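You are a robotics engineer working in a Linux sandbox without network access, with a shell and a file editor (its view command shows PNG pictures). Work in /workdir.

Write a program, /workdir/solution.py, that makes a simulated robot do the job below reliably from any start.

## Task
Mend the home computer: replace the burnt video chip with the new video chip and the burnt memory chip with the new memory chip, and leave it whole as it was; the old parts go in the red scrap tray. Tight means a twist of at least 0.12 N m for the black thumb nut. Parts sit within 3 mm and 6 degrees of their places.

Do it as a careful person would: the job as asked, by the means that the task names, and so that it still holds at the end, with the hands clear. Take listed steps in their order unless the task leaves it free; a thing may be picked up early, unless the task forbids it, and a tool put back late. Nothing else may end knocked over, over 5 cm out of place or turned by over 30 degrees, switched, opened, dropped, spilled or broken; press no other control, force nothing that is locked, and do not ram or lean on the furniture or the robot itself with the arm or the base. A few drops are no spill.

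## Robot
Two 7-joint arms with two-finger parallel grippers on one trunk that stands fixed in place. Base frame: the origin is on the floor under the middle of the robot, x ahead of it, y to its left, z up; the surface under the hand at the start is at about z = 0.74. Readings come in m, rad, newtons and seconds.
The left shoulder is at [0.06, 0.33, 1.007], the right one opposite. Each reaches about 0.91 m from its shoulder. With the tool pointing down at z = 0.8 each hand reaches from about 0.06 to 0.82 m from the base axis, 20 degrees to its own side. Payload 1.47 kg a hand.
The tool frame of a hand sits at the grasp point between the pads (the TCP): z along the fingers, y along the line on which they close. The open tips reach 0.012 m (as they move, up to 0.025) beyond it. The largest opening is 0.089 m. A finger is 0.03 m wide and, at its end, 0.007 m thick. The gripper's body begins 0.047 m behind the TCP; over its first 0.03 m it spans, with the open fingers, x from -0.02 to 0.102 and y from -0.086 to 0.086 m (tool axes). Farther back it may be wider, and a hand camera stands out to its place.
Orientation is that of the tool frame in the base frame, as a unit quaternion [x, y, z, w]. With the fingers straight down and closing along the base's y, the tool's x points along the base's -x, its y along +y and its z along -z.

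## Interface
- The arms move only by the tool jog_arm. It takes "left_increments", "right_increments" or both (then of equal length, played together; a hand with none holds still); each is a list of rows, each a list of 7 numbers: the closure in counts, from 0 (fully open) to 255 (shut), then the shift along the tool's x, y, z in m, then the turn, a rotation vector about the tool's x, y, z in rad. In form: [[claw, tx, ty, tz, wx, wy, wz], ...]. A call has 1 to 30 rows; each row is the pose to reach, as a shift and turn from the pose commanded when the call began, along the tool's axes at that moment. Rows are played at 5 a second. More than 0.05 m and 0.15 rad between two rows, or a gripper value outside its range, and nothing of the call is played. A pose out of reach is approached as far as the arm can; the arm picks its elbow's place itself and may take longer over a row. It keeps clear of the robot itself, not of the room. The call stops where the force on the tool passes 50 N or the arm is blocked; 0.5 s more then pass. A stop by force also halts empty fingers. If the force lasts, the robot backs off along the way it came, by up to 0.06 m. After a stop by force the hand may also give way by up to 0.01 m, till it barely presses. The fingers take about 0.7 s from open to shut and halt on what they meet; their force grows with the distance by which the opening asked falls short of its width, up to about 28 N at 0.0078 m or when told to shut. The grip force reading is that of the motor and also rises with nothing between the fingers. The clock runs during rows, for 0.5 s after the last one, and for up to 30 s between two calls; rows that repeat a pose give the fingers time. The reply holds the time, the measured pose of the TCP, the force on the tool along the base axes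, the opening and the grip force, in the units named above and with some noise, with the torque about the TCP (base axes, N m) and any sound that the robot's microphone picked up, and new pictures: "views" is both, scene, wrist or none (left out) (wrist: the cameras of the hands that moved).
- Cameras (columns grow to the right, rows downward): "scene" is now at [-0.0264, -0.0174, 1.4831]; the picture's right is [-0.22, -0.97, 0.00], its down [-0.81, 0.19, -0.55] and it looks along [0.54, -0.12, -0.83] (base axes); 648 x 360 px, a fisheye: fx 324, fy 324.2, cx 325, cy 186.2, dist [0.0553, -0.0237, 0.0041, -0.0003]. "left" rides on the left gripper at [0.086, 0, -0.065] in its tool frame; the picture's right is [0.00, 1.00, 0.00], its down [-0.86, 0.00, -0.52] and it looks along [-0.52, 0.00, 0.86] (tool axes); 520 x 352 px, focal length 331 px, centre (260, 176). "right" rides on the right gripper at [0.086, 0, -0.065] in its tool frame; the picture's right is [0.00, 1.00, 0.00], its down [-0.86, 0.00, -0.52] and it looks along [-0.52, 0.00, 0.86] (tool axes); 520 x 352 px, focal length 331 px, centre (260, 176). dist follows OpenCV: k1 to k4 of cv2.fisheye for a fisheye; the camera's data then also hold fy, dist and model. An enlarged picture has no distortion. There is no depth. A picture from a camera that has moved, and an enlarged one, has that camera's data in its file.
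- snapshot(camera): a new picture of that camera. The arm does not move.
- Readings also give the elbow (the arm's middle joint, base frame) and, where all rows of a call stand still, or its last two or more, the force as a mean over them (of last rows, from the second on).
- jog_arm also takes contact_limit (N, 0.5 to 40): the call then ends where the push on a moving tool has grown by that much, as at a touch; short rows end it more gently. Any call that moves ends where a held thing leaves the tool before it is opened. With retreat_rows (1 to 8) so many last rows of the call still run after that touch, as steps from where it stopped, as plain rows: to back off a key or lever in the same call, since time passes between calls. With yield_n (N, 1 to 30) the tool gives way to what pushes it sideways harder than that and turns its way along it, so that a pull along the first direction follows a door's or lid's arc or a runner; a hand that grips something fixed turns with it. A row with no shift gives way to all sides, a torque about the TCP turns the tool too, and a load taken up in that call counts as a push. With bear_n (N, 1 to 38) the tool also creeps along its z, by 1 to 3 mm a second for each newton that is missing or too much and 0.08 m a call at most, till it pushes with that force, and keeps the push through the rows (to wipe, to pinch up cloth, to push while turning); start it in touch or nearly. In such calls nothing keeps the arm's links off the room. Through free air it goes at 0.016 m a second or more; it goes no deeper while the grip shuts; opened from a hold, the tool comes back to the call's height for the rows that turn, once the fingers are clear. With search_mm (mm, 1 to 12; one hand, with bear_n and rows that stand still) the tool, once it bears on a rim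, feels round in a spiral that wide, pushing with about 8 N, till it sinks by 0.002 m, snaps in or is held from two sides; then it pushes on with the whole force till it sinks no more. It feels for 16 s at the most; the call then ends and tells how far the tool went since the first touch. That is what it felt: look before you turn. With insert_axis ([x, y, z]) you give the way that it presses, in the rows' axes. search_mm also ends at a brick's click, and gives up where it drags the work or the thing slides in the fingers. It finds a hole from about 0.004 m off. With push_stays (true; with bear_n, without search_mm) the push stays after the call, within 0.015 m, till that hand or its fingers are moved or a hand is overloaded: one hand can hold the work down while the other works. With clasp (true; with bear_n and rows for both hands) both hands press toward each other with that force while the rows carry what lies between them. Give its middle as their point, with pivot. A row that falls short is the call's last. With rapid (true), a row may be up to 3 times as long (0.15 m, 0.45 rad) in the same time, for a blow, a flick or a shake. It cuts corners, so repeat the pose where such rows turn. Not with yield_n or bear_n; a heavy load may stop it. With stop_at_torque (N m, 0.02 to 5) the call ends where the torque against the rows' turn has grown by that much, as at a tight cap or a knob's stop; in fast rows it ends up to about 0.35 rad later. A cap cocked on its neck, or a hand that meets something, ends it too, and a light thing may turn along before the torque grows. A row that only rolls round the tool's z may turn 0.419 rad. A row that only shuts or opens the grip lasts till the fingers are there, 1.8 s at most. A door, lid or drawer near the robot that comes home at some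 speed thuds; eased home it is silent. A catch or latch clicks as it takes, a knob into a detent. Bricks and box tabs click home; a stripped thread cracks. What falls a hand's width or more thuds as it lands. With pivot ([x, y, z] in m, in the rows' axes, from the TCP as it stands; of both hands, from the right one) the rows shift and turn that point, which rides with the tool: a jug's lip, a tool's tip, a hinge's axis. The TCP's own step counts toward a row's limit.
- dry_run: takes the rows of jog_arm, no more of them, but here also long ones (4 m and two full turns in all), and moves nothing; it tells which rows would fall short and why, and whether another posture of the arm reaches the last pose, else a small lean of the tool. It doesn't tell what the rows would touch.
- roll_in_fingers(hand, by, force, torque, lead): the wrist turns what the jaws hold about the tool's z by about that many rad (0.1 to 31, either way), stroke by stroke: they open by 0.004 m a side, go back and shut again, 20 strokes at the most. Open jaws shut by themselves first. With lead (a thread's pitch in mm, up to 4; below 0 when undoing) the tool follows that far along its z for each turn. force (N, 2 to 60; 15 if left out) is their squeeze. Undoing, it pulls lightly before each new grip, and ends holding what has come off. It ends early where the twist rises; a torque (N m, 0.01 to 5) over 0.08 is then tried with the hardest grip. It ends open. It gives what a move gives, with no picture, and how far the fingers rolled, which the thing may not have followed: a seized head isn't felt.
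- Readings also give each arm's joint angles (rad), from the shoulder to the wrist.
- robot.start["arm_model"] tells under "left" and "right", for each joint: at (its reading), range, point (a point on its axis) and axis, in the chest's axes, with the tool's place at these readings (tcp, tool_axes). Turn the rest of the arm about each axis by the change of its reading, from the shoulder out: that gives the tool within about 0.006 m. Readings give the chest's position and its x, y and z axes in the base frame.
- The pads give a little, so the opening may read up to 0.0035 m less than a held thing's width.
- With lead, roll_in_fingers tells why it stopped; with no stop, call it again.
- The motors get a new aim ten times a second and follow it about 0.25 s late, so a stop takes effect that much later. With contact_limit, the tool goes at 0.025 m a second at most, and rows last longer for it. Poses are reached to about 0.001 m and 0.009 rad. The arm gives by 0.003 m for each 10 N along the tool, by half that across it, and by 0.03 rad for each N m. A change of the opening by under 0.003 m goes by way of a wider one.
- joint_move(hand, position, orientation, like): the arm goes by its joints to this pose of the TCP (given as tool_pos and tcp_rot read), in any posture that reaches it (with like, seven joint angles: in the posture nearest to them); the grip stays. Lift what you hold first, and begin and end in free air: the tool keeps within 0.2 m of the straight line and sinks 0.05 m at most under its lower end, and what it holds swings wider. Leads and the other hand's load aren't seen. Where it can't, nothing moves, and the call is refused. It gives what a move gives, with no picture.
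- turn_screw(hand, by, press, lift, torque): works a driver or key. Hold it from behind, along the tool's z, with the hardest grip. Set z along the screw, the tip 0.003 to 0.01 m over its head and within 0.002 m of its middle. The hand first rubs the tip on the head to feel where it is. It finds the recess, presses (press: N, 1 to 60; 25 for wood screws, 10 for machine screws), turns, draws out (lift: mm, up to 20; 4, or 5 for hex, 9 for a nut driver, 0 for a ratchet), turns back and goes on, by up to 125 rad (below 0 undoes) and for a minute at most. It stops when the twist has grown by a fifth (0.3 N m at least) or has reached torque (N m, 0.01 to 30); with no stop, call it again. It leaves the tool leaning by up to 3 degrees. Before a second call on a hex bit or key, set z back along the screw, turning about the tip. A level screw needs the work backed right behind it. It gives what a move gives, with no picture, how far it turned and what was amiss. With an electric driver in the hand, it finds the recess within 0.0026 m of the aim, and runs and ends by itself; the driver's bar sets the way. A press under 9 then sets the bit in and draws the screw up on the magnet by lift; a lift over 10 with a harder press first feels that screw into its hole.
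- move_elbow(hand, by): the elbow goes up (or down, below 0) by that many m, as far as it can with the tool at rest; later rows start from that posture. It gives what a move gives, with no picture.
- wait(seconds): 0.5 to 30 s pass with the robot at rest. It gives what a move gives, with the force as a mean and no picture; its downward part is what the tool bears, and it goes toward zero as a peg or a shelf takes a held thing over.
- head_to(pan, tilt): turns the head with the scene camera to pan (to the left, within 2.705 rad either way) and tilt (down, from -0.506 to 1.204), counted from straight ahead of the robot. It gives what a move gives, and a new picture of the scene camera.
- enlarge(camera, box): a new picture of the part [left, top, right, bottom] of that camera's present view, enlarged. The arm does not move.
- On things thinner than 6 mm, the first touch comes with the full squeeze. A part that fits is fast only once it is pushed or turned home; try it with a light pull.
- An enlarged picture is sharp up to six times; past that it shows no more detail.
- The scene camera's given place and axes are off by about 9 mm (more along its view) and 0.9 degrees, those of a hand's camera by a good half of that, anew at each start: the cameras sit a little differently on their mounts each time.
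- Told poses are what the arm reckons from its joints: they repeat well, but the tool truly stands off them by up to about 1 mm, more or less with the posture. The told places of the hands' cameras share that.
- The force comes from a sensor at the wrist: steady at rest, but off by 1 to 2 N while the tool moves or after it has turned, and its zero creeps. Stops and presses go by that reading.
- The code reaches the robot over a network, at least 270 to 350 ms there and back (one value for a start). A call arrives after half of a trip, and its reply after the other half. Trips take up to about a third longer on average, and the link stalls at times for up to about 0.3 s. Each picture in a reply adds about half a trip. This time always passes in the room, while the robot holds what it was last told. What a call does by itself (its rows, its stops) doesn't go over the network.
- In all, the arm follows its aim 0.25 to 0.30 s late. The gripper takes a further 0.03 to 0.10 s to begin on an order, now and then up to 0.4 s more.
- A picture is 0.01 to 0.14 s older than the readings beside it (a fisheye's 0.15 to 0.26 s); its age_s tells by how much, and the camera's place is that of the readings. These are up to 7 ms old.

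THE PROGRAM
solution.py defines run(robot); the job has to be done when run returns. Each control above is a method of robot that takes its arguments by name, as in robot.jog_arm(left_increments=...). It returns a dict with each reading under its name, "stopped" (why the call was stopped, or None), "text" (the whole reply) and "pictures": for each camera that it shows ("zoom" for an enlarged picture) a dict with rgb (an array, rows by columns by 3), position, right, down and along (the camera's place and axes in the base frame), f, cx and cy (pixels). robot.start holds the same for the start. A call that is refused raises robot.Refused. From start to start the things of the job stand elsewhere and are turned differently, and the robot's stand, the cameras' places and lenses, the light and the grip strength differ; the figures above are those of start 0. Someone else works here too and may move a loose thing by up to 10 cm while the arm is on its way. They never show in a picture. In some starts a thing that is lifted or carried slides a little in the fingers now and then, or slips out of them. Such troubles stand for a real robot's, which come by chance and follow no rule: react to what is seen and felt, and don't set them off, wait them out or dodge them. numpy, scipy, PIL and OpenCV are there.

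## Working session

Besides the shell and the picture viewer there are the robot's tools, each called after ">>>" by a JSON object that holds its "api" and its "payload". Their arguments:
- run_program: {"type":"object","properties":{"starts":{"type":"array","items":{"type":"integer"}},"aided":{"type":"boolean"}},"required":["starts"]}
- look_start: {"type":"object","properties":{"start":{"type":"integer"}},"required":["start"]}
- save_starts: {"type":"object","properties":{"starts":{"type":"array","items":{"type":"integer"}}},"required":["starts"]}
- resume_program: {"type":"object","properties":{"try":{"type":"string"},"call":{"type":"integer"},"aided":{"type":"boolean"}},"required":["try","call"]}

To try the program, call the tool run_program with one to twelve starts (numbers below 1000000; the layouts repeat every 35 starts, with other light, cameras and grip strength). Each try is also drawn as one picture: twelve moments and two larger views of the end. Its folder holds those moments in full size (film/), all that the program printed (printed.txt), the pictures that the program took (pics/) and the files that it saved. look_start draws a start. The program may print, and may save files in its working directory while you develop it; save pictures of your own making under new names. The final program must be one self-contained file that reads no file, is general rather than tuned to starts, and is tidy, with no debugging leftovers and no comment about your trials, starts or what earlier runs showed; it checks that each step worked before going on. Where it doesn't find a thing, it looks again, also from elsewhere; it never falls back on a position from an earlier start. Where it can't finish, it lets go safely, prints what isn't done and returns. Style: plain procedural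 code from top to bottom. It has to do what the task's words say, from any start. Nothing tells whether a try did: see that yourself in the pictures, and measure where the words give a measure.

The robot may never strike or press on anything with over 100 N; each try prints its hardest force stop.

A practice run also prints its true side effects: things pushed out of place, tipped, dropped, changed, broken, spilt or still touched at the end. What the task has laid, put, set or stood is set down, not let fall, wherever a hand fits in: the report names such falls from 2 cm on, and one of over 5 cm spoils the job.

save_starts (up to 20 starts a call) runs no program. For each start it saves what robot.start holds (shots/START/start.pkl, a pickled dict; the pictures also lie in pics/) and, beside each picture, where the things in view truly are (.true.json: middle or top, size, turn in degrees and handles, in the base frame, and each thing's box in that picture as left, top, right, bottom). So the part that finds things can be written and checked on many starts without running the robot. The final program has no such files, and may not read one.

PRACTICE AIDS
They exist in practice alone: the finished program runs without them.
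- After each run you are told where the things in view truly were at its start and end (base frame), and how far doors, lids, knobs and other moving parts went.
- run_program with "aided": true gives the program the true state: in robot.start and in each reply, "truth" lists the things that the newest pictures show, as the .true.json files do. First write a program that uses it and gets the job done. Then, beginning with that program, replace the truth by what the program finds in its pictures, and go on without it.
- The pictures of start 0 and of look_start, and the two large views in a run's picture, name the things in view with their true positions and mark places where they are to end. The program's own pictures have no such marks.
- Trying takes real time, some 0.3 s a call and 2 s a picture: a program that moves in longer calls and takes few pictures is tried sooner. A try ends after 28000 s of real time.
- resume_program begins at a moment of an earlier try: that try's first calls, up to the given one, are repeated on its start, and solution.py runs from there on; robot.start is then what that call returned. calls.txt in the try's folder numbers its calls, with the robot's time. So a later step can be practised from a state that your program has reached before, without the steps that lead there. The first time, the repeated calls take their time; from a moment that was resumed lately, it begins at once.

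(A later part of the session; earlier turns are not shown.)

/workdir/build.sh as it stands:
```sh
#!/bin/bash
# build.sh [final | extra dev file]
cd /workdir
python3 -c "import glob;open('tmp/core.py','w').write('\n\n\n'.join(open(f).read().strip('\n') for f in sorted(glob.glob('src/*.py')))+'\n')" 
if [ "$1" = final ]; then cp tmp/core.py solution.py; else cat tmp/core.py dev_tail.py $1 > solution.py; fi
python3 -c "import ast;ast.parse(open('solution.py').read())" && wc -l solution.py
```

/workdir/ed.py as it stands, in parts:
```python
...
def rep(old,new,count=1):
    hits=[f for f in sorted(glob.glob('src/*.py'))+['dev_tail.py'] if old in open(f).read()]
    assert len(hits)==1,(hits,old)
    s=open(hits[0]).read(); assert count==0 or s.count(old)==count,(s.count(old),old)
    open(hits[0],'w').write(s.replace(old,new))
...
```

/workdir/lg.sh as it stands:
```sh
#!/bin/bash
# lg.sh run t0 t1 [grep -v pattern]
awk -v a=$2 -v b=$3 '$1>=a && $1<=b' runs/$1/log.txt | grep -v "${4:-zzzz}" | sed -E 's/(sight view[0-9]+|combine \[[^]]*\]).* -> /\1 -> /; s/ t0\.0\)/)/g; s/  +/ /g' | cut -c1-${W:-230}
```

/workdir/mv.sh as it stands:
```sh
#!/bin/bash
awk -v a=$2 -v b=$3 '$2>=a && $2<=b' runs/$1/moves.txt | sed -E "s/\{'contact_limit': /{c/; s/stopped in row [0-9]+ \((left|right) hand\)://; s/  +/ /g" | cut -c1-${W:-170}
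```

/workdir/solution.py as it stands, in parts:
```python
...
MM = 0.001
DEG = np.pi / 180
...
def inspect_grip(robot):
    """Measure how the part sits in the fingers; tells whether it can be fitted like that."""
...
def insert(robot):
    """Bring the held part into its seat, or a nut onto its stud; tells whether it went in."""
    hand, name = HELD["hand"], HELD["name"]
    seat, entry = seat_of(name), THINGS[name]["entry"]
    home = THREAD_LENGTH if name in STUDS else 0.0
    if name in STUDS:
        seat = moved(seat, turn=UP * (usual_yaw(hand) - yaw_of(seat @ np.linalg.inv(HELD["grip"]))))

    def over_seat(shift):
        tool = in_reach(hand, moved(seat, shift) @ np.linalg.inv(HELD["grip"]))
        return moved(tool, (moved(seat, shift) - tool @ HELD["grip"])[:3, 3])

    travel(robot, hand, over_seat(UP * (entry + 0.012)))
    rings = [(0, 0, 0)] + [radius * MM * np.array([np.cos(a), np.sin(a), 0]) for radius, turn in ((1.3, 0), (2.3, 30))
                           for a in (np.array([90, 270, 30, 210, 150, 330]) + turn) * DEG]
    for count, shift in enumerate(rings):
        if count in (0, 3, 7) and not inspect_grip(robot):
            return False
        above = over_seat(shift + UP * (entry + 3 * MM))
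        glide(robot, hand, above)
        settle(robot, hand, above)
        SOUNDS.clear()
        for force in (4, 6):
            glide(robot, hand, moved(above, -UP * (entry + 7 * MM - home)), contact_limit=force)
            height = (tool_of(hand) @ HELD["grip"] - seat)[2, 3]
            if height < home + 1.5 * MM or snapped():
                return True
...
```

```bash
cd /workdir && ./build.sh final; for r in 258 219; do grep " calibrate .*->" runs/041_start$r/log.txt | cut -c1-170; done; grep -A12 ">>> fit clock" runs/041_start258/log.txt | cut -c1-190| sed 's/  */ /g'; W=200 ./lg.sh 041_start219 1000 1240 "sight\|combine"; ./mv.sh 041_start219 1040 1230 | grep "{c6}\|{c4}" | cut -c1-100
```

```text
1956 solution.py
  59.4   calibrate left -> (614.9 18.5 740.0 y-89.9 t0.0) [ -0.1   1.6  14.1   7.5   8.  -10.7  -0.7] bias [ 0.   0.  -0.3] T[[615  18 777] y-90.0 t0 z[0.752, 0.801]] 
  98.6   calibrate right -> (613.4 19.3 740.0 y-90.1 t0.0) [-2.1  3.3  3.8  0.9  2.7 10.5  1.7] bias [ 0.   0.  -0.2] T[[615  18 777] y-90.0 t0 z[0.752, 0.801]] 
  52.2   calibrate left -> (614.1 -32.1 740.0 y-90.0 t0.0) [ 1.6 -0.5  1.5 -5.1 -0.9  1.3 -2.4] bias [ 0.   0.  -0.5] T[[615 -32 777] y-90.0 t0 z[0.752, 0.801]] 
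  92.0   calibrate right -> (615.1 -32.1 740.0 y-89.7 t0.0) [ -1.2   1.4   4.3  -4.3   0.5 -10.4   0.3] bias [ 0.   0.  -0.9] T[[615 -32 777] y-90.0 t0 z[0.752, 0.801]] 
 947.9 >>> fit clock board call 501 real 1139
 951.5 sight view60 [..] [(413.1 55.9 740.0 y-89.9 t0.0) (410.2 55.9 757.9 y0.0 t24.0) (416.0 55.9 757.9 y0.0 t24.0) (413.1 59.4 746.8 y0.0 t29.0)] 0.0300 3.1416 -> (413.3 55.6 740.1 y-89.9
 951.5 examine clock board (413.1 55.9 740.0 y-89.9 t0.0) True -> (413.3 55.6 740.0 y-89.9 t0.0) T[[415 55 747] y-90.0 t0 z[0.74, 0.755]] cpu3.0
 951.5 plan_proper_grip clock board -> [left (413.3 53.6 772.9 y-89.9 t-0.0) 0.0240 0.0340] 
 968.9 take clock board [..] -> None (-2.6 0.7 32.1 y-0.1 t-0.1) op 0.0239 cpu3.0
 975.0 inspect_grip -> True (-2.6 -0.0 32.7 y-0.2 t-0.2)(579.6 25.5 776.8 y-89.8 t0.1)T[[581 24 785] y-90.0 t1 z[0.777, 0.792]] 
 982.8 insert -> True 
 988.0 sight view62 [..] [(578.4 25.4 761.0 y-90.1 t0.0) (575.5 25.4 778.9 y0.0 t24.0) (581.4 25.4 778.9 y0.0 t24.0) (578.4 28.9 767.8 y0.0 t29.0)] 0.0300 3.1416 -> (578.3 24.4 761.9 y-89.9
 988.0 examine clock board (578.4 25.4 761.0 y-90.1 t0.0) True -> (578.3 25.0 761.0 y-89.9 t0.0) T[[580 24 769] y-90.0 t0 z[0.761, 0.776]] cpu3.4
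 988.0 >>> fit shield call 532 real 1185
 996.1 sight view63 [..] [(508.9 255.6 740.0 y-89.9 t0.0) (508.9 261.9 755.5 y0.0 t15.0) (508.9 249.2 755.5 y0.0 t15.0) (502.6 255.6 759.2 y0.0 t15.0)] 0.0300 3.1416 -> (507.8 255.2 739.6 y
 996.1 examine shield (508.9 255.6 740.0 y-89.9 t0.0) True -> (507.8 255.0 740.0 y-90.0 t0.0) T[[510 254 764] y-90.0 t0 z[0.74, 0.788]] 
 996.1 plan_proper_grip shield -> [left (507.8 255.0 799.1 y-90.0 t-0.0) 0.0040 0.0140] 
1000.0 take new memory chip [..] -> None (-0.1 0.1 29.8 y-0.0 t-0.1) op 0.016 
1007.3 inspect_grip -> True (0.1 0.0 30.0 y-0.1 t-0.6)(580.2 -26.4 770.1 y-89.5 t0.3)T[[580 -27 775] y-89.0 t0 z[0.77, 0.78]] 
1014.0 insert -> True 
1022.1 examine new memory chip (580.1 -26.3 753.0 y-89.7) True -> (579.8 -26.0 753.0 y-89.4) T[[580 -26 758] y-89.0 t0 z[0.753, 0.762]] 
1022.1 >>> fit clock board call 511 real 1209
1026.2 examine clock board (400.7 3.1 740.0 y-89.7) True -> (400.4 2.8 740.0 y-89.7) T[[401 3 747] y-90.0 t0 z[0.74, 0.755]] cpu3.1
1026.2 plan_proper_grip clock board -> [left (400.4 0.8 772.9 y-89.7 t-0.0) 0.0240 0.0340] 
1043.0 take clock board [..] -> None (-2.8 0.8 33.5 y0.3 t-0.1) op 0.0239 cpu3.2
1049.6 inspect_grip -> True (-3.1 0.1 33.5 y-0.1 t-0.5)(581.1 -26.2 777.4 y-89.3 t0.4)T[[581 -26 785] y-89.0 t0 z[0.777, 0.792]] 
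1073.6 inspect_grip -> True (-3.2 0.0 33.7 y-0.1 t-0.5)(580.3 -27.6 768.3 y-89.8 t0.5)T[[580 -27 776] y-90.0 t1 z[0.768, 0.784]] 
1102.8 inspect_grip -> True (-3.4 -0.0 33.8 y-0.2 t-0.6)(581.3 -27.1 768.8 y-89.4 t0.1)T[[581 -27 777] y-89.0 t0 z[0.769, 0.784]] 
1154.7 insert -> False 
1154.7 PRINT Setback: the clock board needs a better grip
1154.7 plan_free_place -> (400.1 -0.4 773.8 y-90.0 t-0.6) 
1164.4 set_down (400.1 -0.4 773.8 y-90.0 t-0.6) -> None 
1164.4 >>> fit clock board call 620 real 1344
1177.9 examine clock board (400.1 3.2 740.0 y-89.9) False -> (400.2 3.0 740.0 y-90.0) T[[400 3 747] y-90.0 t0 z[0.74, 0.755]] cpu10.7
1177.9 plan_proper_grip clock board -> [left (400.2 1.0 772.9 y-90.0 t-0.0) 0.0240 0.0340] 
1201.9 take clock board [..] -> None (-2.0 -0.7 33.8 y-0.0 t-0.3) op 0.0239 cpu10.8
1208.2 inspect_grip -> True (-1.8 0.0 33.9 y-0.1 t-0.4)(578.5 -26.6 777.0 y-89.4 t0.6)T[[579 -26 785] y-89.0 t0 z[0.777, 0.793]] 
1213.0 insert -> True 
1218.7 examine clock board (580.1 -26.3 761.0 y-89.7) True -> (579.7 -26.2 761.0 y-89.8) T[[580 -26 769] y-90.0 t0 z[0.761, 0.776]] 
1218.7 >>> fit shield call 653 real 1397
1223.0 examine shield (481.0 204.8 740.0 y-89.6) True -> (480.2 204.0 740.0 y-90.1) T[[480 205 764] y-90.0 t0 z[0.74, 0.788]] 
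1223.0 plan_proper_grip shield -> [left (480.2 204.0 799.1 y-90.1 t-0.0) 0.0040 0.0140] 
1236.2 take shield [..] -> None (0.4 -0.4 58.6 y-0.2 t-0.4) op 0.0041 
534 1056.3 l 1 255 {c4} (580.6 -29.8 799.8 y-89.8 t-0.3) F [-0.1, 0.0, 0.3] Mz 0.0 op 0.0239 27.7 j 
535 1057.7 l 1 255 {c6} (581.1 -30.0 799.8 y-89.8 t-0.3) F [-0.1, 0.2, 0.5] Mz 0.01 op 0.0239 27.8 j
541 1064.6 l 1 255 {c4} (579.9 -28.5 800.1 y-89.8 t-0.7) F [-0.4, 0.2, 0.9] Mz -0.01 op 0.0239 27.8 
542 1066.0 l 1 255 {c6} (580.0 -28.6 800.0 y-89.8 t-0.7) F [-0.3, -0.3, 1.3] Mz -0.02 op 0.0239 27.9
545 1069.7 l 1 255 {c4} (580.4 -31.0 800.0 y-89.8 t-0.7) F [-0.2, 0.2, 0.2] Mz 0.01 op 0.0239 27.5 j
546 1071.1 l 1 255 {c6} (580.7 -31.5 800.0 y-89.9 t-0.5) F [-0.4, 0.1, 0.4] Mz -0.01 op 0.0239 28.2 
554 1080.3 l 1 255 {c4} (581.3 -29.6 799.8 y-89.8 t-0.8) F [0.4, 0.0, 0.5] Mz 0.0 op 0.0239 27.7 j 0
555 1081.7 l 1 255 {c6} (581.8 -29.3 799.5 y-90.2 t-0.5) F [0.0, 0.1, 0.9] Mz -0.01 op 0.0239 28.0 j
560 1087.5 l 1 255 {c4} (579.3 -30.2 799.4 y-89.5 t-0.4) F [1.9, -0.2, 0.0] Mz 0.05 op 0.0239 27.2 j
561 1088.9 l 1 255 {c6} (579.2 -30.7 799.5 y-89.5 t-0.7) F [0.4, 0.0, 0.3] Mz 0.0 op 0.0239 28.2 j 0
565 1093.8 l 1 255 {c4} (579.2 -29.5 799.3 y-89.5 t-0.7) F [0.3, -0.4, -0.4] Mz 0.0 op 0.0239 28.2 j
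566 1095.2 l 1 255 {c6} (579.9 -29.4 798.6 y-89.6 t-0.7) F [1.2, -0.7, -1.0] Mz -0.04 op 0.0239 27.8
569 1098.9 l 1 255 {c4} (581.5 -30.9 799.6 y-89.5 t-0.7) F [-0.1, 0.1, 0.3] Mz 0.0 op 0.0239 27.6 j 
570 1100.3 l 1 255 {c6} (582.0 -31.3 799.6 y-89.5 t-0.7) F [-0.1, 0.3, 0.6] Mz 0.01 op 0.0239 28.0 j
578 1109.4 l 1 255 {c4} (578.6 -28.7 799.5 y-90.0 t-0.6) F [0.0, -0.2, -0.1] Mz 0.01 op 0.0239 28.3 
579 1110.9 l 1 255 {c6} (579.3 -29.5 799.2 y-90.2 t-0.6) F [1.5, -0.7, -0.2] Mz -0.06 op 0.0239 27.6
585 1118.0 l 1 255 {c4} (581.1 -32.4 799.4 y-90.2 t-0.5) F [0.0, 0.7, 0.5] Mz 0.0 op 0.0239 28.3 j 0
586 1119.4 l 1 255 {c6} (581.6 -32.9 799.4 y-90.2 t-0.5) F [-0.1, 0.1, 0.0] Mz -0.01 op 0.0239 27.7 
592 1126.4 l 1 255 {c4} (580.9 -28.5 799.7 y-89.6 t-1.1) F [-0.2, 0.2, 0.1] Mz 0.0 op 0.0239 27.9 j 
593 1127.9 l 1 255 {c6} (582.3 -29.1 799.3 y-89.7 t-0.6) F [-0.1, -0.1, 0.2] Mz -0.01 op 0.0239 27.9
599 1135.2 l 1 255 {c4} (579.7 -32.2 799.1 y-89.7 t-0.6) F [0.1, -0.1, 0.3] Mz 0.01 op 0.0239 27.7 j
600 1136.6 l 1 255 {c6} (580.2 -32.5 799.0 y-89.6 t-0.7) F [-0.1, 0.1, 0.5] Mz 0.0 op 0.0239 27.8 j 
606 1143.6 l 1 255 {c4} (578.3 -30.7 799.6 y-89.5 t-0.5) F [-0.2, -0.1, 0.3] Mz 0.01 op 0.0239 28.4 
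607 1145.0 l 1 255 {c6} (578.2 -30.4 799.4 y-89.5 t-0.5) F [0.1, -0.1, 0.8] Mz -0.01 op 0.0239 27.7 
613 1152.1 l 1 255 {c4} (582.2 -29.9 799.6 y-90.2 t-0.8) F [-0.4, 0.0, 1.1] Mz 0.0 op 0.0239 28.1 j 
614 1153.5 l 1 255 {c6} (583.1 -30.4 799.5 y-90.2 t-0.8) F [0.1, 0.5, 1.0] Mz 0.0 op 0.0239 28.6 j 0
648 1213.0 l 1 255 {c4} (580.2 -28.1 795.0 y-90.2 t-0.2) F [-3.5, 2.2, 1.2] Mz 0.0 op 0.0239 27.7 j 
```

```bash
cd /workdir && cat > tmp/e.py <<'E'
from ed import *
rep('''    rings = [(0, 0, 0)] + [radius * MM * np.array([np.cos(a), np.sin(a), 0]) for radius, turn in ((1.3, 0), (2.3, 30))
                           for a in (np.array([90, 270, 30, 210, 150, 330]) + turn) * DEG]
    for count, shift in enumerate(rings):
        if count in (0, 3, 7) and not inspect_grip(robot):
            return False
''','''    for count in range(16):
        if count in (0, 3, 8) and not inspect_grip(robot):
            return False
        shift = 0.7 * MM * np.sqrt(count) * np.array([np.cos(2.4 * count), np.sin(2.4 * count), 0])
''')
rep('''    """Bring the held part into its seat, or a nut onto its stud; tells whether it went in."""''','''    """Bring the held part into its seat, or a nut onto its stud, probing in a spiral; tells whether it went in."""''')
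E
PYTHONPATH=. python3 tmp/e.py; sed -n 315,390p src/c_vision.py | grep -n "score" ; ./build.sh final; python3 lint.py; grep -n "truth\|pickle\|open(\|DEV" solution.py; sed -n '/^def insert/,/^def press_home/p' solution.py
```

```text
29:    """(score, pose): the best of these poses, which share their long axis, shifted within reach."""
33:    scores = np.array([np.where(abs(shifts).max(axis=2) > reach, -np.inf, 0)] * len(poses))
36:        for score, pose in zip(scores, poses):
43:                score += cv2.filter2D(layer, -1, cv2.blur(np.float32(mask), (3, 3))[1::3, 1::3])
44:    best, row, column = np.unravel_index(scores.argmax(), scores.shape)
45:    return scores.max() / (40 * half * len(views)), moved(poses[best], plane[:3, :3] @ shifts[row, column])
54:    """For each direction, the (score, pose) of the best overturned chip within reach of middle."""
60:    """(score, pose): the fit to all views of an overturned chip that the first one shows at pose."""
1955 solution.py
match_pins unused {'score'}
[]
blank runs 0 'the computer is shut again.")\n'
def insert(robot):
    """Bring the held part into its seat, or a nut onto its stud, probing in a spiral; tells whether it went in."""
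    hand, name = HELD["hand"], HELD["name"]
    seat, entry = seat_of(name), THINGS[name]["entry"]
    home = THREAD_LENGTH if name in STUDS else 0.0
    if name in STUDS:
        seat = moved(seat, turn=UP * (usual_yaw(hand) - yaw_of(seat @ np.linalg.inv(HELD["grip"]))))

    def over_seat(shift):
        tool = in_reach(hand, moved(seat, shift) @ np.linalg.inv(HELD["grip"]))
        return moved(tool, (moved(seat, shift) - tool @ HELD["grip"])[:3, 3])

    travel(robot, hand, over_seat(UP * (entry + 0.012)))
    for count in range(16):
        if count in (0, 3, 8) and not inspect_grip(robot):
            return False
        shift = 0.7 * MM * np.sqrt(count) * np.array([np.cos(2.4 * count), np.sin(2.4 * count), 0])
        above = over_seat(shift + UP * (entry + 3 * MM))
        glide(robot, hand, above)
        settle(robot, hand, above)
        SOUNDS.clear()
        for force in (4, 6):
            glide(robot, hand, moved(above, -UP * (entry + 7 * MM - home)), contact_limit=force)
            height = (tool_of(hand) @ HELD["grip"] - seat)[2, 3]
            if height < home + 1.5 * MM or snapped():
                return True
        glide(robot, hand, above)
    return False


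def press_home(robot, name):
```

```bash
cd /workdir && cp solution.py keep/v042.py
```

```text
(no output)
```

>>> {"api": "run_program", "payload": {"starts": [282,285,288,291,294,297,299,300,303,306,309,312]}}

```text
start 282: the program ran to its end; ended at 1405 s after 740 calls; force stops 0; side effects: none; picture: runs/042_start282/film.png
truly, at the start (base frame, m): tin shield middle [0.615, 0.018, 0.777], turned -90.0 degrees; new video chip middle [0.834, 0.099, 0.748], turned -119.0 degrees; new memory chip middle [0.753, 0.054, 0.745], turned -127.0 degrees; sound chip middle [0.577, -0.096, 0.758], turned -90.0 degrees; system chip middle [0.613, -0.096, 0.758], turned -90.0 degrees; black thumb nut middle [0.663, 0.08, 0.791], turned -90.0 degrees; black thumb nut middle [0.663, -0.044, 0.791], turned -90.0 degrees; black thumb nut middle [0.567, -0.044, 0.791], turned -90.0 degrees; scrap top [0.79, -0.085, 0.744], turned -90.0 degrees; yellow cloth middle [0.613, 0.555, 0.76], its own corners [[0.509, 0.598, 0.75], [0.551, 0.516, 0.741], [0.666, 0.466, 0.741], [0.635, 0.623, 0.742]], 23% lying open; control panel middle [0.64, -0.285, 0.753], turned 0.0 degrees; panel rest middle [0.64, -0.285, 0.746], turned 0.0 degrees
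truly, at the end (base frame, m): tin shield middle [0.615, 0.019, 0.777], turned -90.0 degrees; sound chip middle [0.577, -0.096, 0.758], turned -90.0 degrees; system chip middle [0.613, -0.096, 0.758], turned -90.0 degrees; black thumb nut middle [0.663, -0.044, 0.791], turned -80.0 degrees; black thumb nut middle [0.567, -0.044, 0.791], turned -167.0 degrees; burnt video chip middle [0.789, -0.101, 0.749], turned -120.0 degrees; scrap top [0.79, -0.085, 0.744], turned -90.0 degrees; yellow cloth middle [0.613, 0.555, 0.76], its own corners [[0.509, 0.598, 0.75], [0.551, 0.516, 0.741], [0.666, 0.466, 0.741], [0.635, 0.623, 0.742]], 23% lying open; arcade stick case middle [0.615, -0.53, 0.771], turned -90.0 degrees; thumb nut middle [0.775, -0.585, 0.748], turned 90.0 degrees; thumb nut middle [0.775, -0.64, 0.748], turned 90.0 degrees; encoder board middle [0.775, -0.505, 0.745], turned -90.0 degrees; folded black t-shirt middle [0.442, 0.84, 0.775], turned -89.0 degrees; lever unit middle [0.775, -0.405, 0.781], turned -90.0 degrees; stall tray middle [0.505, 0.845, 0.754], turned -90.0 degrees; ball top middle [0.835, -0.63, 0.756], turned 90.0 degrees
Setback: the fingers missed the heat sink
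Setback: the left arm did not get to its goal
Both chips are replaced and the computer is shut again.

start 285: the program ran to its end; ended at 1341 s after 688 calls; force stops 0; side effects: none; picture: runs/042_start285/film.png
truly, at the start (base frame, m): tin shield middle [0.565, -0.032, 0.777], turned -90.0 degrees; new video chip middle [0.679, 0.104, 0.745], turned 103.0 degrees; new memory chip middle [0.643, -0.226, 0.745], turned 152.0 degrees; sound chip middle [0.527, -0.146, 0.758], turned -90.0 degrees; system chip middle [0.563, -0.146, 0.758], turned -90.0 degrees; black thumb nut middle [0.613, 0.03, 0.791], turned -90.0 degrees; black thumb nut middle [0.613, -0.094, 0.791], turned -90.0 degrees; black thumb nut middle [0.517, -0.094, 0.791], turned -90.0 degrees; scrap top [0.74, -0.135, 0.744], turned -90.0 degrees; control panel middle [0.59, -0.335, 0.753], turned 0.0 degrees; panel rest middle [0.59, -0.335, 0.746], turned 0.0 degrees; chip pad middle [0.74, 0.005, 0.744], turned -90.0 degrees
truly, at the end (base frame, m): tin shield middle [0.565, -0.032, 0.777], turned -90.0 degrees; new memory chip middle [0.53, -0.026, 0.758], turned -90.0 degrees; sound chip middle [0.527, -0.146, 0.758], turned -90.0 degrees; system chip middle [0.563, -0.146, 0.758], turned -90.0 degrees; black thumb nut middle [0.613, -0.094, 0.791], turned 23.0 degrees; black thumb nut middle [0.517, -0.094, 0.791], turned 131.0 degrees; burnt video chip middle [0.738, -0.115, 0.749], turned -126.0 degrees; scrap top [0.741, -0.132, 0.744], turned -91.0 degrees; arcade stick case middle [0.565, -0.58, 0.771], turned -90.0 degrees; yellow cloth middle [0.563, 0.505, 0.76], its own corners [[0.459, 0.548, 0.75], [0.501, 0.466, 0.741], [0.616, 0.416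, 0.741], [0.585, 0.573, 0.742]], 23% lying open; encoder board middle [0.725, -0.555, 0.745], turned -90.0 degrees; thumb nut middle [0.725, -0.635, 0.748], turned 90.0 degrees; sticker box middle [0.715, 0.71, 0.755], turned -95.0 degrees; thumb nut middle [0.725, -0.69, 0.748], turned 90.0 degrees; lever unit middle [0.725, -0.455, 0.781], turned -90.0 degrees; shaft sleeve middle [0.78, -0.61, 0.759], turned 90.0 degrees
Setback: the fingers missed the new memory chip
Both chips are replaced and the computer is shut again.

start 288: the program ran to its end; ended at 1236 s after 649 calls; force stops 0; side effects: none; picture: runs/042_start288/film.png
truly, at the start (base frame, m): tin shield middle [0.565, 0.118, 0.777], turned -90.0 degrees; new video chip middle [0.788, 0.218, 0.745], turned -140.0 degrees; new memory chip middle [0.697, 0.109, 0.748], turned -164.0 degrees; sound chip middle [0.527, 0.004, 0.758], turned -90.0 degrees; system chip middle [0.563, 0.004, 0.758], turned -90.0 degrees; black thumb nut middle [0.613, 0.18, 0.791], turned -90.0 degrees; black thumb nut middle [0.613, 0.056, 0.791], turned -90.0 degrees; black thumb nut middle [0.517, 0.056, 0.791], turned -90.0 degrees; scrap top [0.74, 0.015, 0.744], turned -90.0 degrees; control panel middle [0.59, -0.185, 0.753], turned 0.0 degrees; panel rest middle [0.59, -0.185, 0.746], turned 0.0 degrees
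truly, at the end (base frame, m): tin shield middle [0.565, 0.118, 0.777], turned -89.0 degrees; new memory chip middle [0.53, 0.124, 0.758], turned -90.0 degrees; sound chip middle [0.527, 0.004, 0.758], turned -90.0 degrees; system chip middle [0.563, 0.004, 0.758], turned -90.0 degrees; black thumb nut middle [0.613, 0.056, 0.791], turned 157.0 degrees; black thumb nut middle [0.517, 0.056, 0.791], turned 158.0 degrees; burnt video chip middle [0.739, -0.003, 0.749], turned -150.0 degrees; scrap top [0.74, 0.015, 0.744], turned -90.0 degrees; yellow cloth middle [0.563, 0.655, 0.76], its own corners [[0.459, 0.698, 0.75], [0.501, 0.616, 0.741], [0.616, 0.566, 0.741], [0.585, 0.723, 0.742]], 23% lying open; arcade stick case middle [0.565, -0.43, 0.771], turned -90.0 degrees; thumb nut middle [0.725, -0.54, 0.748], turned 90.0 degrees; ball top middle [0.785, -0.53, 0.756], turned 90.0 degrees; encoder board middle [0.725, -0.405, 0.745], turned -90.0 degrees; lever unit middle [0.725, -0.305, 0.781], turned -90.0 degrees; arcade stick leaflet middle [0.939, -0.46, 0.873], turned -90.0 degrees; stall tray middle [0.455, 0.945, 0.754], turned -90.0 degrees
Both chips are replaced and the computer is shut again.

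start 291: the program ran to its end; ended at 1335 s after 662 calls; force stops 0; side effects: none; picture: runs/042_start291/film.png
truly, at the start (base frame, m): tin shield middle [0.665, 0.118, 0.777], turned -90.0 degrees; new video chip middle [0.808, 0.184, 0.752], turned 56.0 degrees; new memory chip middle [0.789, 0.311, 0.745], turned 3.0 degrees; sound chip middle [0.627, 0.004, 0.758], turned -90.0 degrees; system chip middle [0.663, 0.004, 0.758], turned -90.0 degrees; black thumb nut middle [0.713, 0.18, 0.791], turned -90.0 degrees; black thumb nut middle [0.617, 0.056, 0.791], turned -90.0 degrees; scrap top [0.84, 0.015, 0.744], turned -90.0 degrees; control panel middle [0.69, -0.185, 0.753], turned 0.0 degrees; panel rest middle [0.69, -0.185, 0.746], turned 0.0 degrees; arcade stick case middle [0.665, -0.43, 0.771], turned -90.0 degrees
truly, at the end (base frame, m): tin shield middle [0.665, 0.118, 0.777], turned -90.0 degrees; sound chip middle [0.627, 0.004, 0.758], turned -90.0 degrees; system chip middle [0.663, 0.004, 0.758], turned -90.0 degrees; black thumb nut middle [0.713, 0.056, 0.791], turned -71.0 degrees; black thumb nut middle [0.617, 0.056, 0.791], turned -142.0 degrees; scrap top [0.84, 0.015, 0.744], turned -90.0 degrees; yellow cloth middle [0.663, 0.655, 0.76], its own corners [[0.559, 0.698, 0.75], [0.602, 0.616, 0.741], [0.716, 0.566, 0.741], [0.685, 0.722, 0.742]], 23% lying open; arcade stick case middle [0.665, -0.43, 0.771], turned -90.0 degrees; encoder board middle [0.825, -0.405, 0.745], turned -90.0 degrees; ball top middle [0.885, -0.53, 0.756], turned 90.0 degrees; folded black t-shirt middle [0.492, 0.94, 0.775], turned -89.0 degrees; stall tray middle [0.555, 0.945, 0.754], turned -90.0 degrees; sticker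 box middle [0.815, 0.86, 0.755], turned -95.0 degrees; lever unit middle [0.825, -0.305, 0.781], turned -90.0 degrees
Both chips are replaced and the computer is shut again.

start 294: the program ran to its end; ended at 1258 s after 631 calls; force stops 0; side effects: none; picture: runs/042_start294/film.png
truly, at the start (base frame, m): tin shield middle [0.615, 0.018, 0.777], turned -90.0 degrees; new video chip middle [0.694, 0.201, 0.745], turned -136.0 degrees; new memory chip middle [0.699, -0.185, 0.745], turned -175.0 degrees; sound chip middle [0.577, -0.096, 0.758], turned -90.0 degrees; system chip middle [0.613, -0.096, 0.758], turned -90.0 degrees; black thumb nut middle [0.663, 0.08, 0.791], turned -90.0 degrees; black thumb nut middle [0.663, -0.044, 0.791], turned -90.0 degrees; black thumb nut middle [0.567, -0.044, 0.791], turned -90.0 degrees; scrap top [0.79, -0.085, 0.744], turned -90.0 degrees; control panel middle [0.64, -0.285, 0.753], turned 0.0 degrees; panel rest middle [0.64, -0.285, 0.746], turned 0.0 degrees
truly, at the end (base frame, m): tin shield middle [0.615, 0.018, 0.777], turned -90.0 degrees; new memory chip middle [0.58, 0.024, 0.758], turned -90.0 degrees; sound chip middle [0.577, -0.096, 0.758], turned -90.0 degrees; system chip middle [0.613, -0.096, 0.758], turned -90.0 degrees; black thumb nut middle [0.663, -0.044, 0.791], turned -66.0 degrees; black thumb nut middle [0.567, -0.044, 0.791], turned -156.0 degrees; burnt video chip middle [0.789, -0.101, 0.749], turned -120.0 degrees; scrap top [0.79, -0.085, 0.744], turned -90.0 degrees; yellow cloth middle [0.613, 0.555, 0.76], its own corners [[0.509, 0.598, 0.75], [0.551, 0.516, 0.741], [0.666, 0.466, 0.741], [0.635, 0.623, 0.742]], 23% lying open; arcade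 stick case middle [0.615, -0.53, 0.771], turned -90.0 degrees; thumb nut middle [0.775, -0.585, 0.748], turned 90.0 degrees; thumb nut middle [0.775, -0.64, 0.748], turned 90.0 degrees; encoder board middle [0.775, -0.505, 0.745], turned -90.0 degrees; folded black t-shirt middle [0.442, 0.84, 0.775], turned -89.0 degrees; sticker box middle [0.765, 0.76, 0.755], turned -95.0 degrees; lever unit middle [0.775, -0.405, 0.781], turned -90.0 degrees
Setback: the new memory chip slipped out of the fingers
Both chips are replaced and the computer is shut again.

start 297: the program ran to its end; ended at 1345 s after 694 calls; force stops 0; side effects: none; picture: runs/042_start297/film.png
truly, at the start (base frame, m): tin shield middle [0.565, -0.032, 0.777], turned -90.0 degrees; new video chip middle [0.57, 0.102, 0.745], turned 10.0 degrees; new memory chip middle [0.445, -0.024, 0.745], turned 2.0 degrees; sound chip middle [0.527, -0.146, 0.758], turned -90.0 degrees; system chip middle [0.563, -0.146, 0.758], turned -90.0 degrees; black thumb nut middle [0.613, 0.03, 0.791], turned -90.0 degrees; black thumb nut middle [0.613, -0.094, 0.791], turned -90.0 degrees; black thumb nut middle [0.517, -0.094, 0.791], turned -90.0 degrees; scrap top [0.74, -0.135, 0.744], turned -90.0 degrees; chip pad middle [0.74, 0.005, 0.744], turned -90.0 degrees; control panel middle [0.59, -0.335, 0.753], turned 0.0 degrees
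truly, at the end (base frame, m): tin shield middle [0.565, -0.032, 0.777], turned -90.0 degrees; new memory chip middle [0.53, -0.026, 0.758], turned -90.0 degrees; sound chip middle [0.527, -0.146, 0.758], turned -90.0 degrees; system chip middle [0.563, -0.146, 0.758], turned -90.0 degrees; black thumb nut middle [0.613, -0.094, 0.791], turned 153.0 degrees; black thumb nut middle [0.517, -0.094, 0.791], turned -24.0 degrees; burnt video chip middle [0.739, -0.109, 0.749], turned -135.0 degrees; scrap top [0.74, -0.135, 0.744], turned -90.0 degrees; arcade stick case middle [0.565, -0.58, 0.771], turned -90.0 degrees; yellow cloth middle [0.563, 0.505, 0.76], its own corners [[0.459, 0.548, 0.75], [0.502, 0.466, 0.741], [0.616, 0.416, 0.741], [0.585, 0.572, 0.742]], 23% lying open; encoder board middle [0.725, -0.555, 0.745], turned -90.0 degrees; thumb nut middle [0.725, -0.635, 0.748], turned 90.0 degrees; sticker box middle [0.715, 0.71, 0.755], turned -95.0 degrees; lever unit middle [0.725, -0.455, 0.781], turned -90.0 degrees; thumb nut middle [0.725, -0.69, 0.748], turned 90.0 degrees; shaft sleeve middle [0.78, -0.61, 0.759], turned 90.0 degrees
Setback: the new memory chip slipped out of the fingers
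Setback: the fingers missed the far left nut
Both chips are replaced and the computer is shut again.

start 299: the program ran to its end; ended at 1362 s after 679 calls; force stops 0; side effects: none; picture: runs/042_start299/film.png
truly, at the start (base frame, m): tin shield middle [0.615, -0.082, 0.777], turned -90.0 degrees; new video chip middle [0.859, -0.006, 0.745], turned 95.0 degrees; new memory chip middle [0.69, 0.045, 0.745], turned 1.0 degrees; sound chip middle [0.577, -0.196, 0.758], turned -90.0 degrees; system chip middle [0.613, -0.196, 0.758], turned -90.0 degrees; black thumb nut middle [0.663, -0.02, 0.791], turned -90.0 degrees; black thumb nut middle [0.663, -0.144, 0.791], turned -90.0 degrees; black thumb nut middle [0.567, -0.144, 0.791], turned -90.0 degrees; scrap top [0.79, -0.185, 0.744], turned -90.0 degrees; control panel middle [0.64, -0.385, 0.753], turned 0.0 degrees; panel rest middle [0.64, -0.385, 0.746], turned 0.0 degrees; arcade stick case middle [0.615, -0.63, 0.771], turned -90.0 degrees; lever unit middle [0.775, -0.505, 0.781], turned -90.0 degrees; dust washer middle [0.81, -0.425, 0.751], turned 90.0 degrees; washer stand middle [0.81, -0.425, 0.747], turned 90.0 degrees; chip pad middle [0.79, -0.045, 0.744], turned -90.0 degrees
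truly, at the end (base frame, m): tin shield middle [0.616, -0.082, 0.777], turned -90.0 degrees; sound chip middle [0.577, -0.196, 0.758], turned -90.0 degrees; system chip middle [0.613, -0.196, 0.758], turned -90.0 degrees; black thumb nut middle [0.663, -0.02, 0.791], turned 99.0 degrees; black thumb nut middle [0.663, -0.144, 0.791], turned 155.0 degrees; black thumb nut middle [0.567, -0.144, 0.791], turned 22.0 degrees; burnt video chip middle [0.79, -0.21, 0.749], turned -135.0 degrees; scrap top [0.79, -0.185, 0.744], turned -90.0 degrees; arcade stick case middle [0.615, -0.63, 0.771], turned -90.0 degrees; yellow cloth middle [0.613, 0.455, 0.76], its own corners [[0.509, 0.498, 0.75], [0.551, 0.416, 0.741], [0.666, 0.366, 0.741], [0.635, 0.523, 0.742]], 23% lying open; folded black t-shirt middle [0.442, 0.74, 0.775], turned -89.0 degrees; stall tray middle [0.505, 0.745, 0.754], turned -90.0 degrees; folded black t-shirt middle [0.452, 0.745, 0.754], turned -91.0 degrees; control panel middle [0.64, -0.385, 0.753], turned 0.0 degrees; sticker box middle [0.765, 0.66, 0.755], turned -95.0 degrees; panel rest middle [0.64, -0.385, 0.746], turned 0.0 degrees
Both chips are replaced and the computer is shut again.

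start 300: the program ran to its end; ended at 1233 s after 663 calls; force stops 0; side effects: none; picture: runs/042_start300/film.png
truly, at the start (base frame, m): tin shield middle [0.615, 0.118, 0.777], turned -90.0 degrees; new video chip middle [0.85, 0.154, 0.745], turned -53.0 degrees; new memory chip middle [0.719, 0.242, 0.745], turned 107.0 degrees; sound chip middle [0.577, 0.004, 0.758], turned -90.0 degrees; system chip middle [0.613, 0.004, 0.758], turned -90.0 degrees; black thumb nut middle [0.663, 0.18, 0.791], turned -90.0 degrees; black thumb nut middle [0.663, 0.056, 0.791], turned -90.0 degrees; black thumb nut middle [0.567, 0.056, 0.791], turned -90.0 degrees; scrap top [0.774, 0.011, 0.744], turned 29.0 degrees; control panel middle [0.64, -0.185, 0.753], turned 0.0 degrees; panel rest middle [0.64, -0.185, 0.746], turned 0.0 degrees; red scrap tray middle [0.774, 0.011, 0.751], turned 29.0 degrees
truly, at the end (base frame, m): tin shield middle [0.616, 0.118, 0.777], turned -90.0 degrees; sound chip middle [0.577, 0.004, 0.758], turned -90.0 degrees; system chip middle [0.613, 0.004, 0.758], turned -90.0 degrees; black thumb nut middle [0.663, 0.18, 0.791], turned -163.0 degrees; black thumb nut middle [0.663, 0.056, 0.791], turned -102.0 degrees; black thumb nut middle [0.567, 0.056, 0.791], turned -144.0 degrees; burnt video chip middle [0.759, 0.003, 0.749], turned -31.0 degrees; scrap top [0.774, 0.011, 0.744], turned 29.0 degrees; yellow cloth middle [0.613, 0.655, 0.76], its own corners [[0.509, 0.698, 0.75], [0.551, 0.616, 0.741], [0.666, 0.566, 0.741], [0.635, 0.723, 0.742]], 23% lying open; arcade stick case middle [0.615, -0.43, 0.771], turned -90.0 degrees; thumb nut middle [0.775, -0.54, 0.748], turned 90.0 degrees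; ball top middle [0.835, -0.53, 0.756], turned 90.0 degrees; encoder board middle [0.775, -0.405, 0.745], turned -90.0 degrees; lever unit middle [0.775, -0.305, 0.781], turned -90.0 degrees; folded black t-shirt middle [0.442, 0.94, 0.775], turned -89.0 degrees; stall tray middle [0.505, 0.945, 0.754], turned -90.0 degrees
Setback: the fingers missed the heat sink
Both chips are replaced and the computer is shut again.

start 303: the program ran to its end; ended at 1445 s after 754 calls; force stops 0; side effects: none; picture: runs/042_start303/film.png
truly, at the start (base frame, m): tin shield middle [0.615, 0.068, 0.777], turned -90.0 degrees; new video chip middle [0.786, 0.175, 0.745], turned 164.0 degrees; new memory chip middle [0.596, 0.178, 0.745], turned -107.0 degrees; sound chip middle [0.577, -0.046, 0.758], turned -90.0 degrees; system chip middle [0.613, -0.046, 0.758], turned -90.0 degrees; black thumb nut middle [0.663, 0.13, 0.791], turned -90.0 degrees; black thumb nut middle [0.663, 0.006, 0.791], turned -90.0 degrees; black thumb nut middle [0.567, 0.006, 0.791], turned -90.0 degrees; scrap top [0.79, -0.035, 0.744], turned -90.0 degrees; control panel middle [0.64, -0.235, 0.753], turned 0.0 degrees; panel rest middle [0.64, -0.235, 0.746], turned 0.0 degrees
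truly, at the end (base frame, m): tin shield middle [0.616, 0.068, 0.777], turned -90.0 degrees; sound chip middle [0.577, -0.046, 0.758], turned -90.0 degrees; system chip middle [0.613, -0.046, 0.758], turned -90.0 degrees; black thumb nut middle [0.663, 0.006, 0.791], turned -85.0 degrees; black thumb nut middle [0.567, 0.006, 0.791], turned -139.0 degrees; burnt video chip middle [0.791, -0.053, 0.749], turned -135.0 degrees; scrap top [0.79, -0.034, 0.744], turned -90.0 degrees; yellow cloth middle [0.613, 0.605, 0.76], its own corners [[0.509, 0.648, 0.75], [0.551, 0.566, 0.741], [0.666, 0.516, 0.741], [0.635, 0.673, 0.742]], 23% lying open; arcade stick case middle [0.615, -0.48, 0.771], turned -90.0 degrees; thumb nut middle [0.775, -0.59, 0.748], turned 90.0 degrees; thumb nut middle [0.775, -0.535, 0.748], turned 90.0 degrees; encoder board middle [0.775, -0.455, 0.745], turned -90.0 degrees; ball top middle [0.835, -0.58, 0.756], turned 90.0 degrees; lever unit middle [0.775, -0.355, 0.781], turned -90.0 degrees; folded black t-shirt middle [0.442, 0.89, 0.775], turned -89.0 degrees; stall tray middle [0.505, 0.895, 0.754], turned -90.0 degrees
Setback: the burnt memory chip slipped out of the fingers
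Both chips are replaced and the computer is shut again.

start 306: the program ran to its end; ended at 1207 s after 618 calls; force stops 0; side effects: none; picture: runs/042_start306/film.png
truly, at the start (base frame, m): tin shield middle [0.565, -0.082, 0.777], turned -90.0 degrees; new video chip middle [0.631, 0.087, 0.745], turned 130.0 degrees; new memory chip middle [0.51, 0.098, 0.745], turned -134.0 degrees; sound chip middle [0.527, -0.196, 0.758], turned -90.0 degrees; system chip middle [0.563, -0.196, 0.758], turned -90.0 degrees; black thumb nut middle [0.613, -0.02, 0.791], turned -90.0 degrees; black thumb nut middle [0.613, -0.144, 0.791], turned -90.0 degrees; black thumb nut middle [0.517, -0.144, 0.791], turned -90.0 degrees; scrap top [0.74, -0.185, 0.744], turned -90.0 degrees; control panel middle [0.59, -0.385, 0.753], turned 0.0 degrees; panel rest middle [0.59, -0.385, 0.746], turned 0.0 degrees; chip pad middle [0.74, -0.045, 0.744], turned -90.0 degrees
truly, at the end (base frame, m): tin shield middle [0.566, -0.082, 0.777], turned -90.0 degrees; sound chip middle [0.527, -0.196, 0.758], turned -90.0 degrees; system chip middle [0.563, -0.196, 0.758], turned -90.0 degrees; black thumb nut middle [0.613, -0.144, 0.791], turned 142.0 degrees; black thumb nut middle [0.517, -0.144, 0.791], turned 131.0 degrees; burnt video chip middle [0.74, -0.158, 0.749], turned -135.0 degrees; scrap top [0.74, -0.185, 0.744], turned -90.0 degrees; arcade stick case middle [0.565, -0.63, 0.771], turned -90.0 degrees; yellow cloth middle [0.563, 0.455, 0.76], its own corners [[0.459, 0.498, 0.75], [0.501, 0.416, 0.741], [0.616, 0.366, 0.741], [0.585, 0.523, 0.742]], 23% lying open; sticker box middle [0.715, 0.66, 0.755], turned -95.0 degrees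; lever unit middle [0.725, -0.505, 0.781], turned -90.0 degrees; encoder board middle [0.725, -0.605, 0.745], turned -90.0 degrees; control panel middle [0.59, -0.385, 0.753], turned 0.0 degrees; thumb nut middle [0.725, -0.685, 0.748], turned 90.0 degrees; stall tray middle [0.455, 0.745, 0.754], turned -90.0 degrees; panel rest middle [0.59, -0.385, 0.746], turned 0.0 degrees
Both chips are replaced and the computer is shut again.

start 309: the program ran to its end; ended at 1201 s after 615 calls; force stops 0; side effects: none; picture: runs/042_start309/film.png
truly, at the start (base frame, m): tin shield middle [0.615, 0.118, 0.777], turned -90.0 degrees; new video chip middle [0.477, 0.156, 0.745], turned -63.0 degrees; new memory chip middle [0.701, 0.28, 0.745], turned -17.0 degrees; sound chip middle [0.577, 0.004, 0.758], turned -90.0 degrees; system chip middle [0.613, 0.004, 0.758], turned -90.0 degrees; black thumb nut middle [0.663, 0.18, 0.791], turned -90.0 degrees; black thumb nut middle [0.663, 0.056, 0.791], turned -90.0 degrees; black thumb nut middle [0.567, 0.056, 0.791], turned -90.0 degrees; scrap top [0.777, 0.011, 0.744], turned -34.0 degrees; control panel middle [0.64, -0.185, 0.753], turned 0.0 degrees; panel rest middle [0.64, -0.185, 0.746], turned 0.0 degrees; arcade stick case middle [0.615, -0.43, 0.771], turned -90.0 degrees
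truly, at the end (base frame, m): tin shield middle [0.616, 0.118, 0.777], turned -90.0 degrees; new video chip middle [0.651, 0.122, 0.758], turned -90.0 degrees; sound chip middle [0.577, 0.004, 0.758], turned -90.0 degrees; system chip middle [0.613, 0.004, 0.758], turned -90.0 degrees; black thumb nut middle [0.663, 0.056, 0.791], turned -143.0 degrees; black thumb nut middle [0.567, 0.056, 0.791], turned 156.0 degrees; burnt video chip middle [0.763, 0.02, 0.749], turned -28.0 degrees; scrap top [0.777, 0.011, 0.744], turned -34.0 degrees; yellow cloth middle [0.613, 0.655, 0.76], its own corners [[0.509, 0.698, 0.75], [0.551, 0.616, 0.741], [0.666, 0.566, 0.741], [0.635, 0.723, 0.742]], 23% lying open; arcade stick case middle [0.615, -0.43, 0.771], turned -90.0 degrees; thumb nut middle [0.775, -0.54, 0.748], turned 90.0 degrees; ball top middle [0.835, -0.53, 0.756], turned 90.0 degrees; encoder board middle [0.775, -0.405, 0.745], turned -90.0 degrees; sticker box middle [0.765, 0.86, 0.755], turned -95.0 degrees; lever unit middle [0.775, -0.305, 0.781], turned -90.0 degrees; folded black t-shirt middle [0.442, 0.94, 0.775], turned -89.0 degrees
Both chips are replaced and the computer is shut again.

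start 312: the program ran to its end; ended at 1338 s after 732 calls; force stops 0; side effects: none; picture: runs/042_start312/film.png
truly, at the start (base frame, m): tin shield middle [0.665, -0.082, 0.777], turned -90.0 degrees; new video chip middle [0.65, 0.073, 0.745], turned -62.0 degrees; new memory chip middle [0.523, -0.202, 0.745], turned -43.0 degrees; sound chip middle [0.627, -0.196, 0.758], turned -90.0 degrees; system chip middle [0.663, -0.196, 0.758], turned -90.0 degrees; black thumb nut middle [0.713, -0.02, 0.791], turned -90.0 degrees; black thumb nut middle [0.713, -0.144, 0.791], turned -90.0 degrees; black thumb nut middle [0.617, -0.144, 0.791], turned -90.0 degrees; scrap top [0.84, -0.185, 0.744], turned -90.0 degrees
truly, at the end (base frame, m): tin shield middle [0.665, -0.081, 0.777], turned -90.0 degrees; new memory chip middle [0.63, -0.076, 0.758], turned -90.0 degrees; sound chip middle [0.627, -0.196, 0.758], turned -90.0 degrees; system chip middle [0.663, -0.196, 0.758], turned -90.0 degrees; black thumb nut middle [0.713, -0.144, 0.791], turned -157.0 degrees; black thumb nut middle [0.617, -0.144, 0.791], turned 152.0 degrees; burnt video chip middle [0.842, -0.165, 0.749], turned -135.0 degrees; scrap top [0.84, -0.185, 0.744], turned -90.0 degrees; arcade stick case middle [0.665, -0.63, 0.771], turned -90.0 degrees; folded black t-shirt middle [0.492, 0.741, 0.775], turned -89.0 degrees; yellow cloth middle [0.663, 0.455, 0.76], its own corners [[0.559, 0.498, 0.75], [0.601, 0.416, 0.741], [0.716, 0.366, 0.741], [0.685, 0.523, 0.742]], 23% lying open; stall tray middle [0.555, 0.745, 0.754], turned -90.0 degrees; folded black t-shirt middle [0.502, 0.745, 0.754], turned -91.0 degrees; control panel middle [0.69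, -0.385, 0.753], turned 0.0 degrees; panel rest middle [0.69, -0.385, 0.746], turned 0.0 degrees; sticker box middle [0.815, 0.66, 0.755], turned -95.0 degrees
Setback: the clock board needs a better grip
Both chips are replaced and the computer is shut again.
```

```bash
cd /workdir && cmp solution.py keep/v042.py && echo same && wc -l solution.py && python3 verify2.py 042 0 6 tmp/a.png; python3 verify2.py 042 6 12 tmp/b.png; ls -la tmp/a.png tmp/b.png
```

```text
same
1955 solution.py
runs/042_start282 [0.615 0.018] [13, 21, 30, 33, 24, 39, 42, 45]
runs/042_start285 [ 0.565 -0.032] [11, 14, 28, 31, 17, 38, 41, 44]
runs/042_start288 [0.565 0.118] [11, 14, 23, 26, 17, 32, 35, 38]
runs/042_start291 [0.665 0.118] [18, 21, 28, 31, 24, 37, 40, 43]
runs/042_start294 [0.615 0.018] [8, 12, 21, 24, 15, 30, 33, 36]
runs/042_start297 [ 0.565 -0.032] [8, 11, 20, 24, 14, 32, 36, 39]
runs/042_start299 [ 0.615 -0.082] [13, 16, 23, 26, 19, 32, 35, 38]
runs/042_start300 [0.615 0.118] [14, 20, 27, 30, 23, 36, 39, 42]
runs/042_start303 [0.615 0.068] [16, 18, 39, 42, 33, 48, 51, 54]
runs/042_start306 [ 0.565 -0.082] [8, 12, 19, 23, 14, 29, 32, 35]
runs/042_start309 [0.615 0.118] [9, 13, 21, 24, 17, 30, 33, 36]
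runs/042_start312 [ 0.665 -0.082] [8, 11, 22, 26, 14, 32, 35, 38]
-rw-r--r-- 1 agent agent 2656403 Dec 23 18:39 tmp/a.png
-rw-r--r-- 1 agent agent 2654911 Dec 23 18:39 tmp/b.png
```

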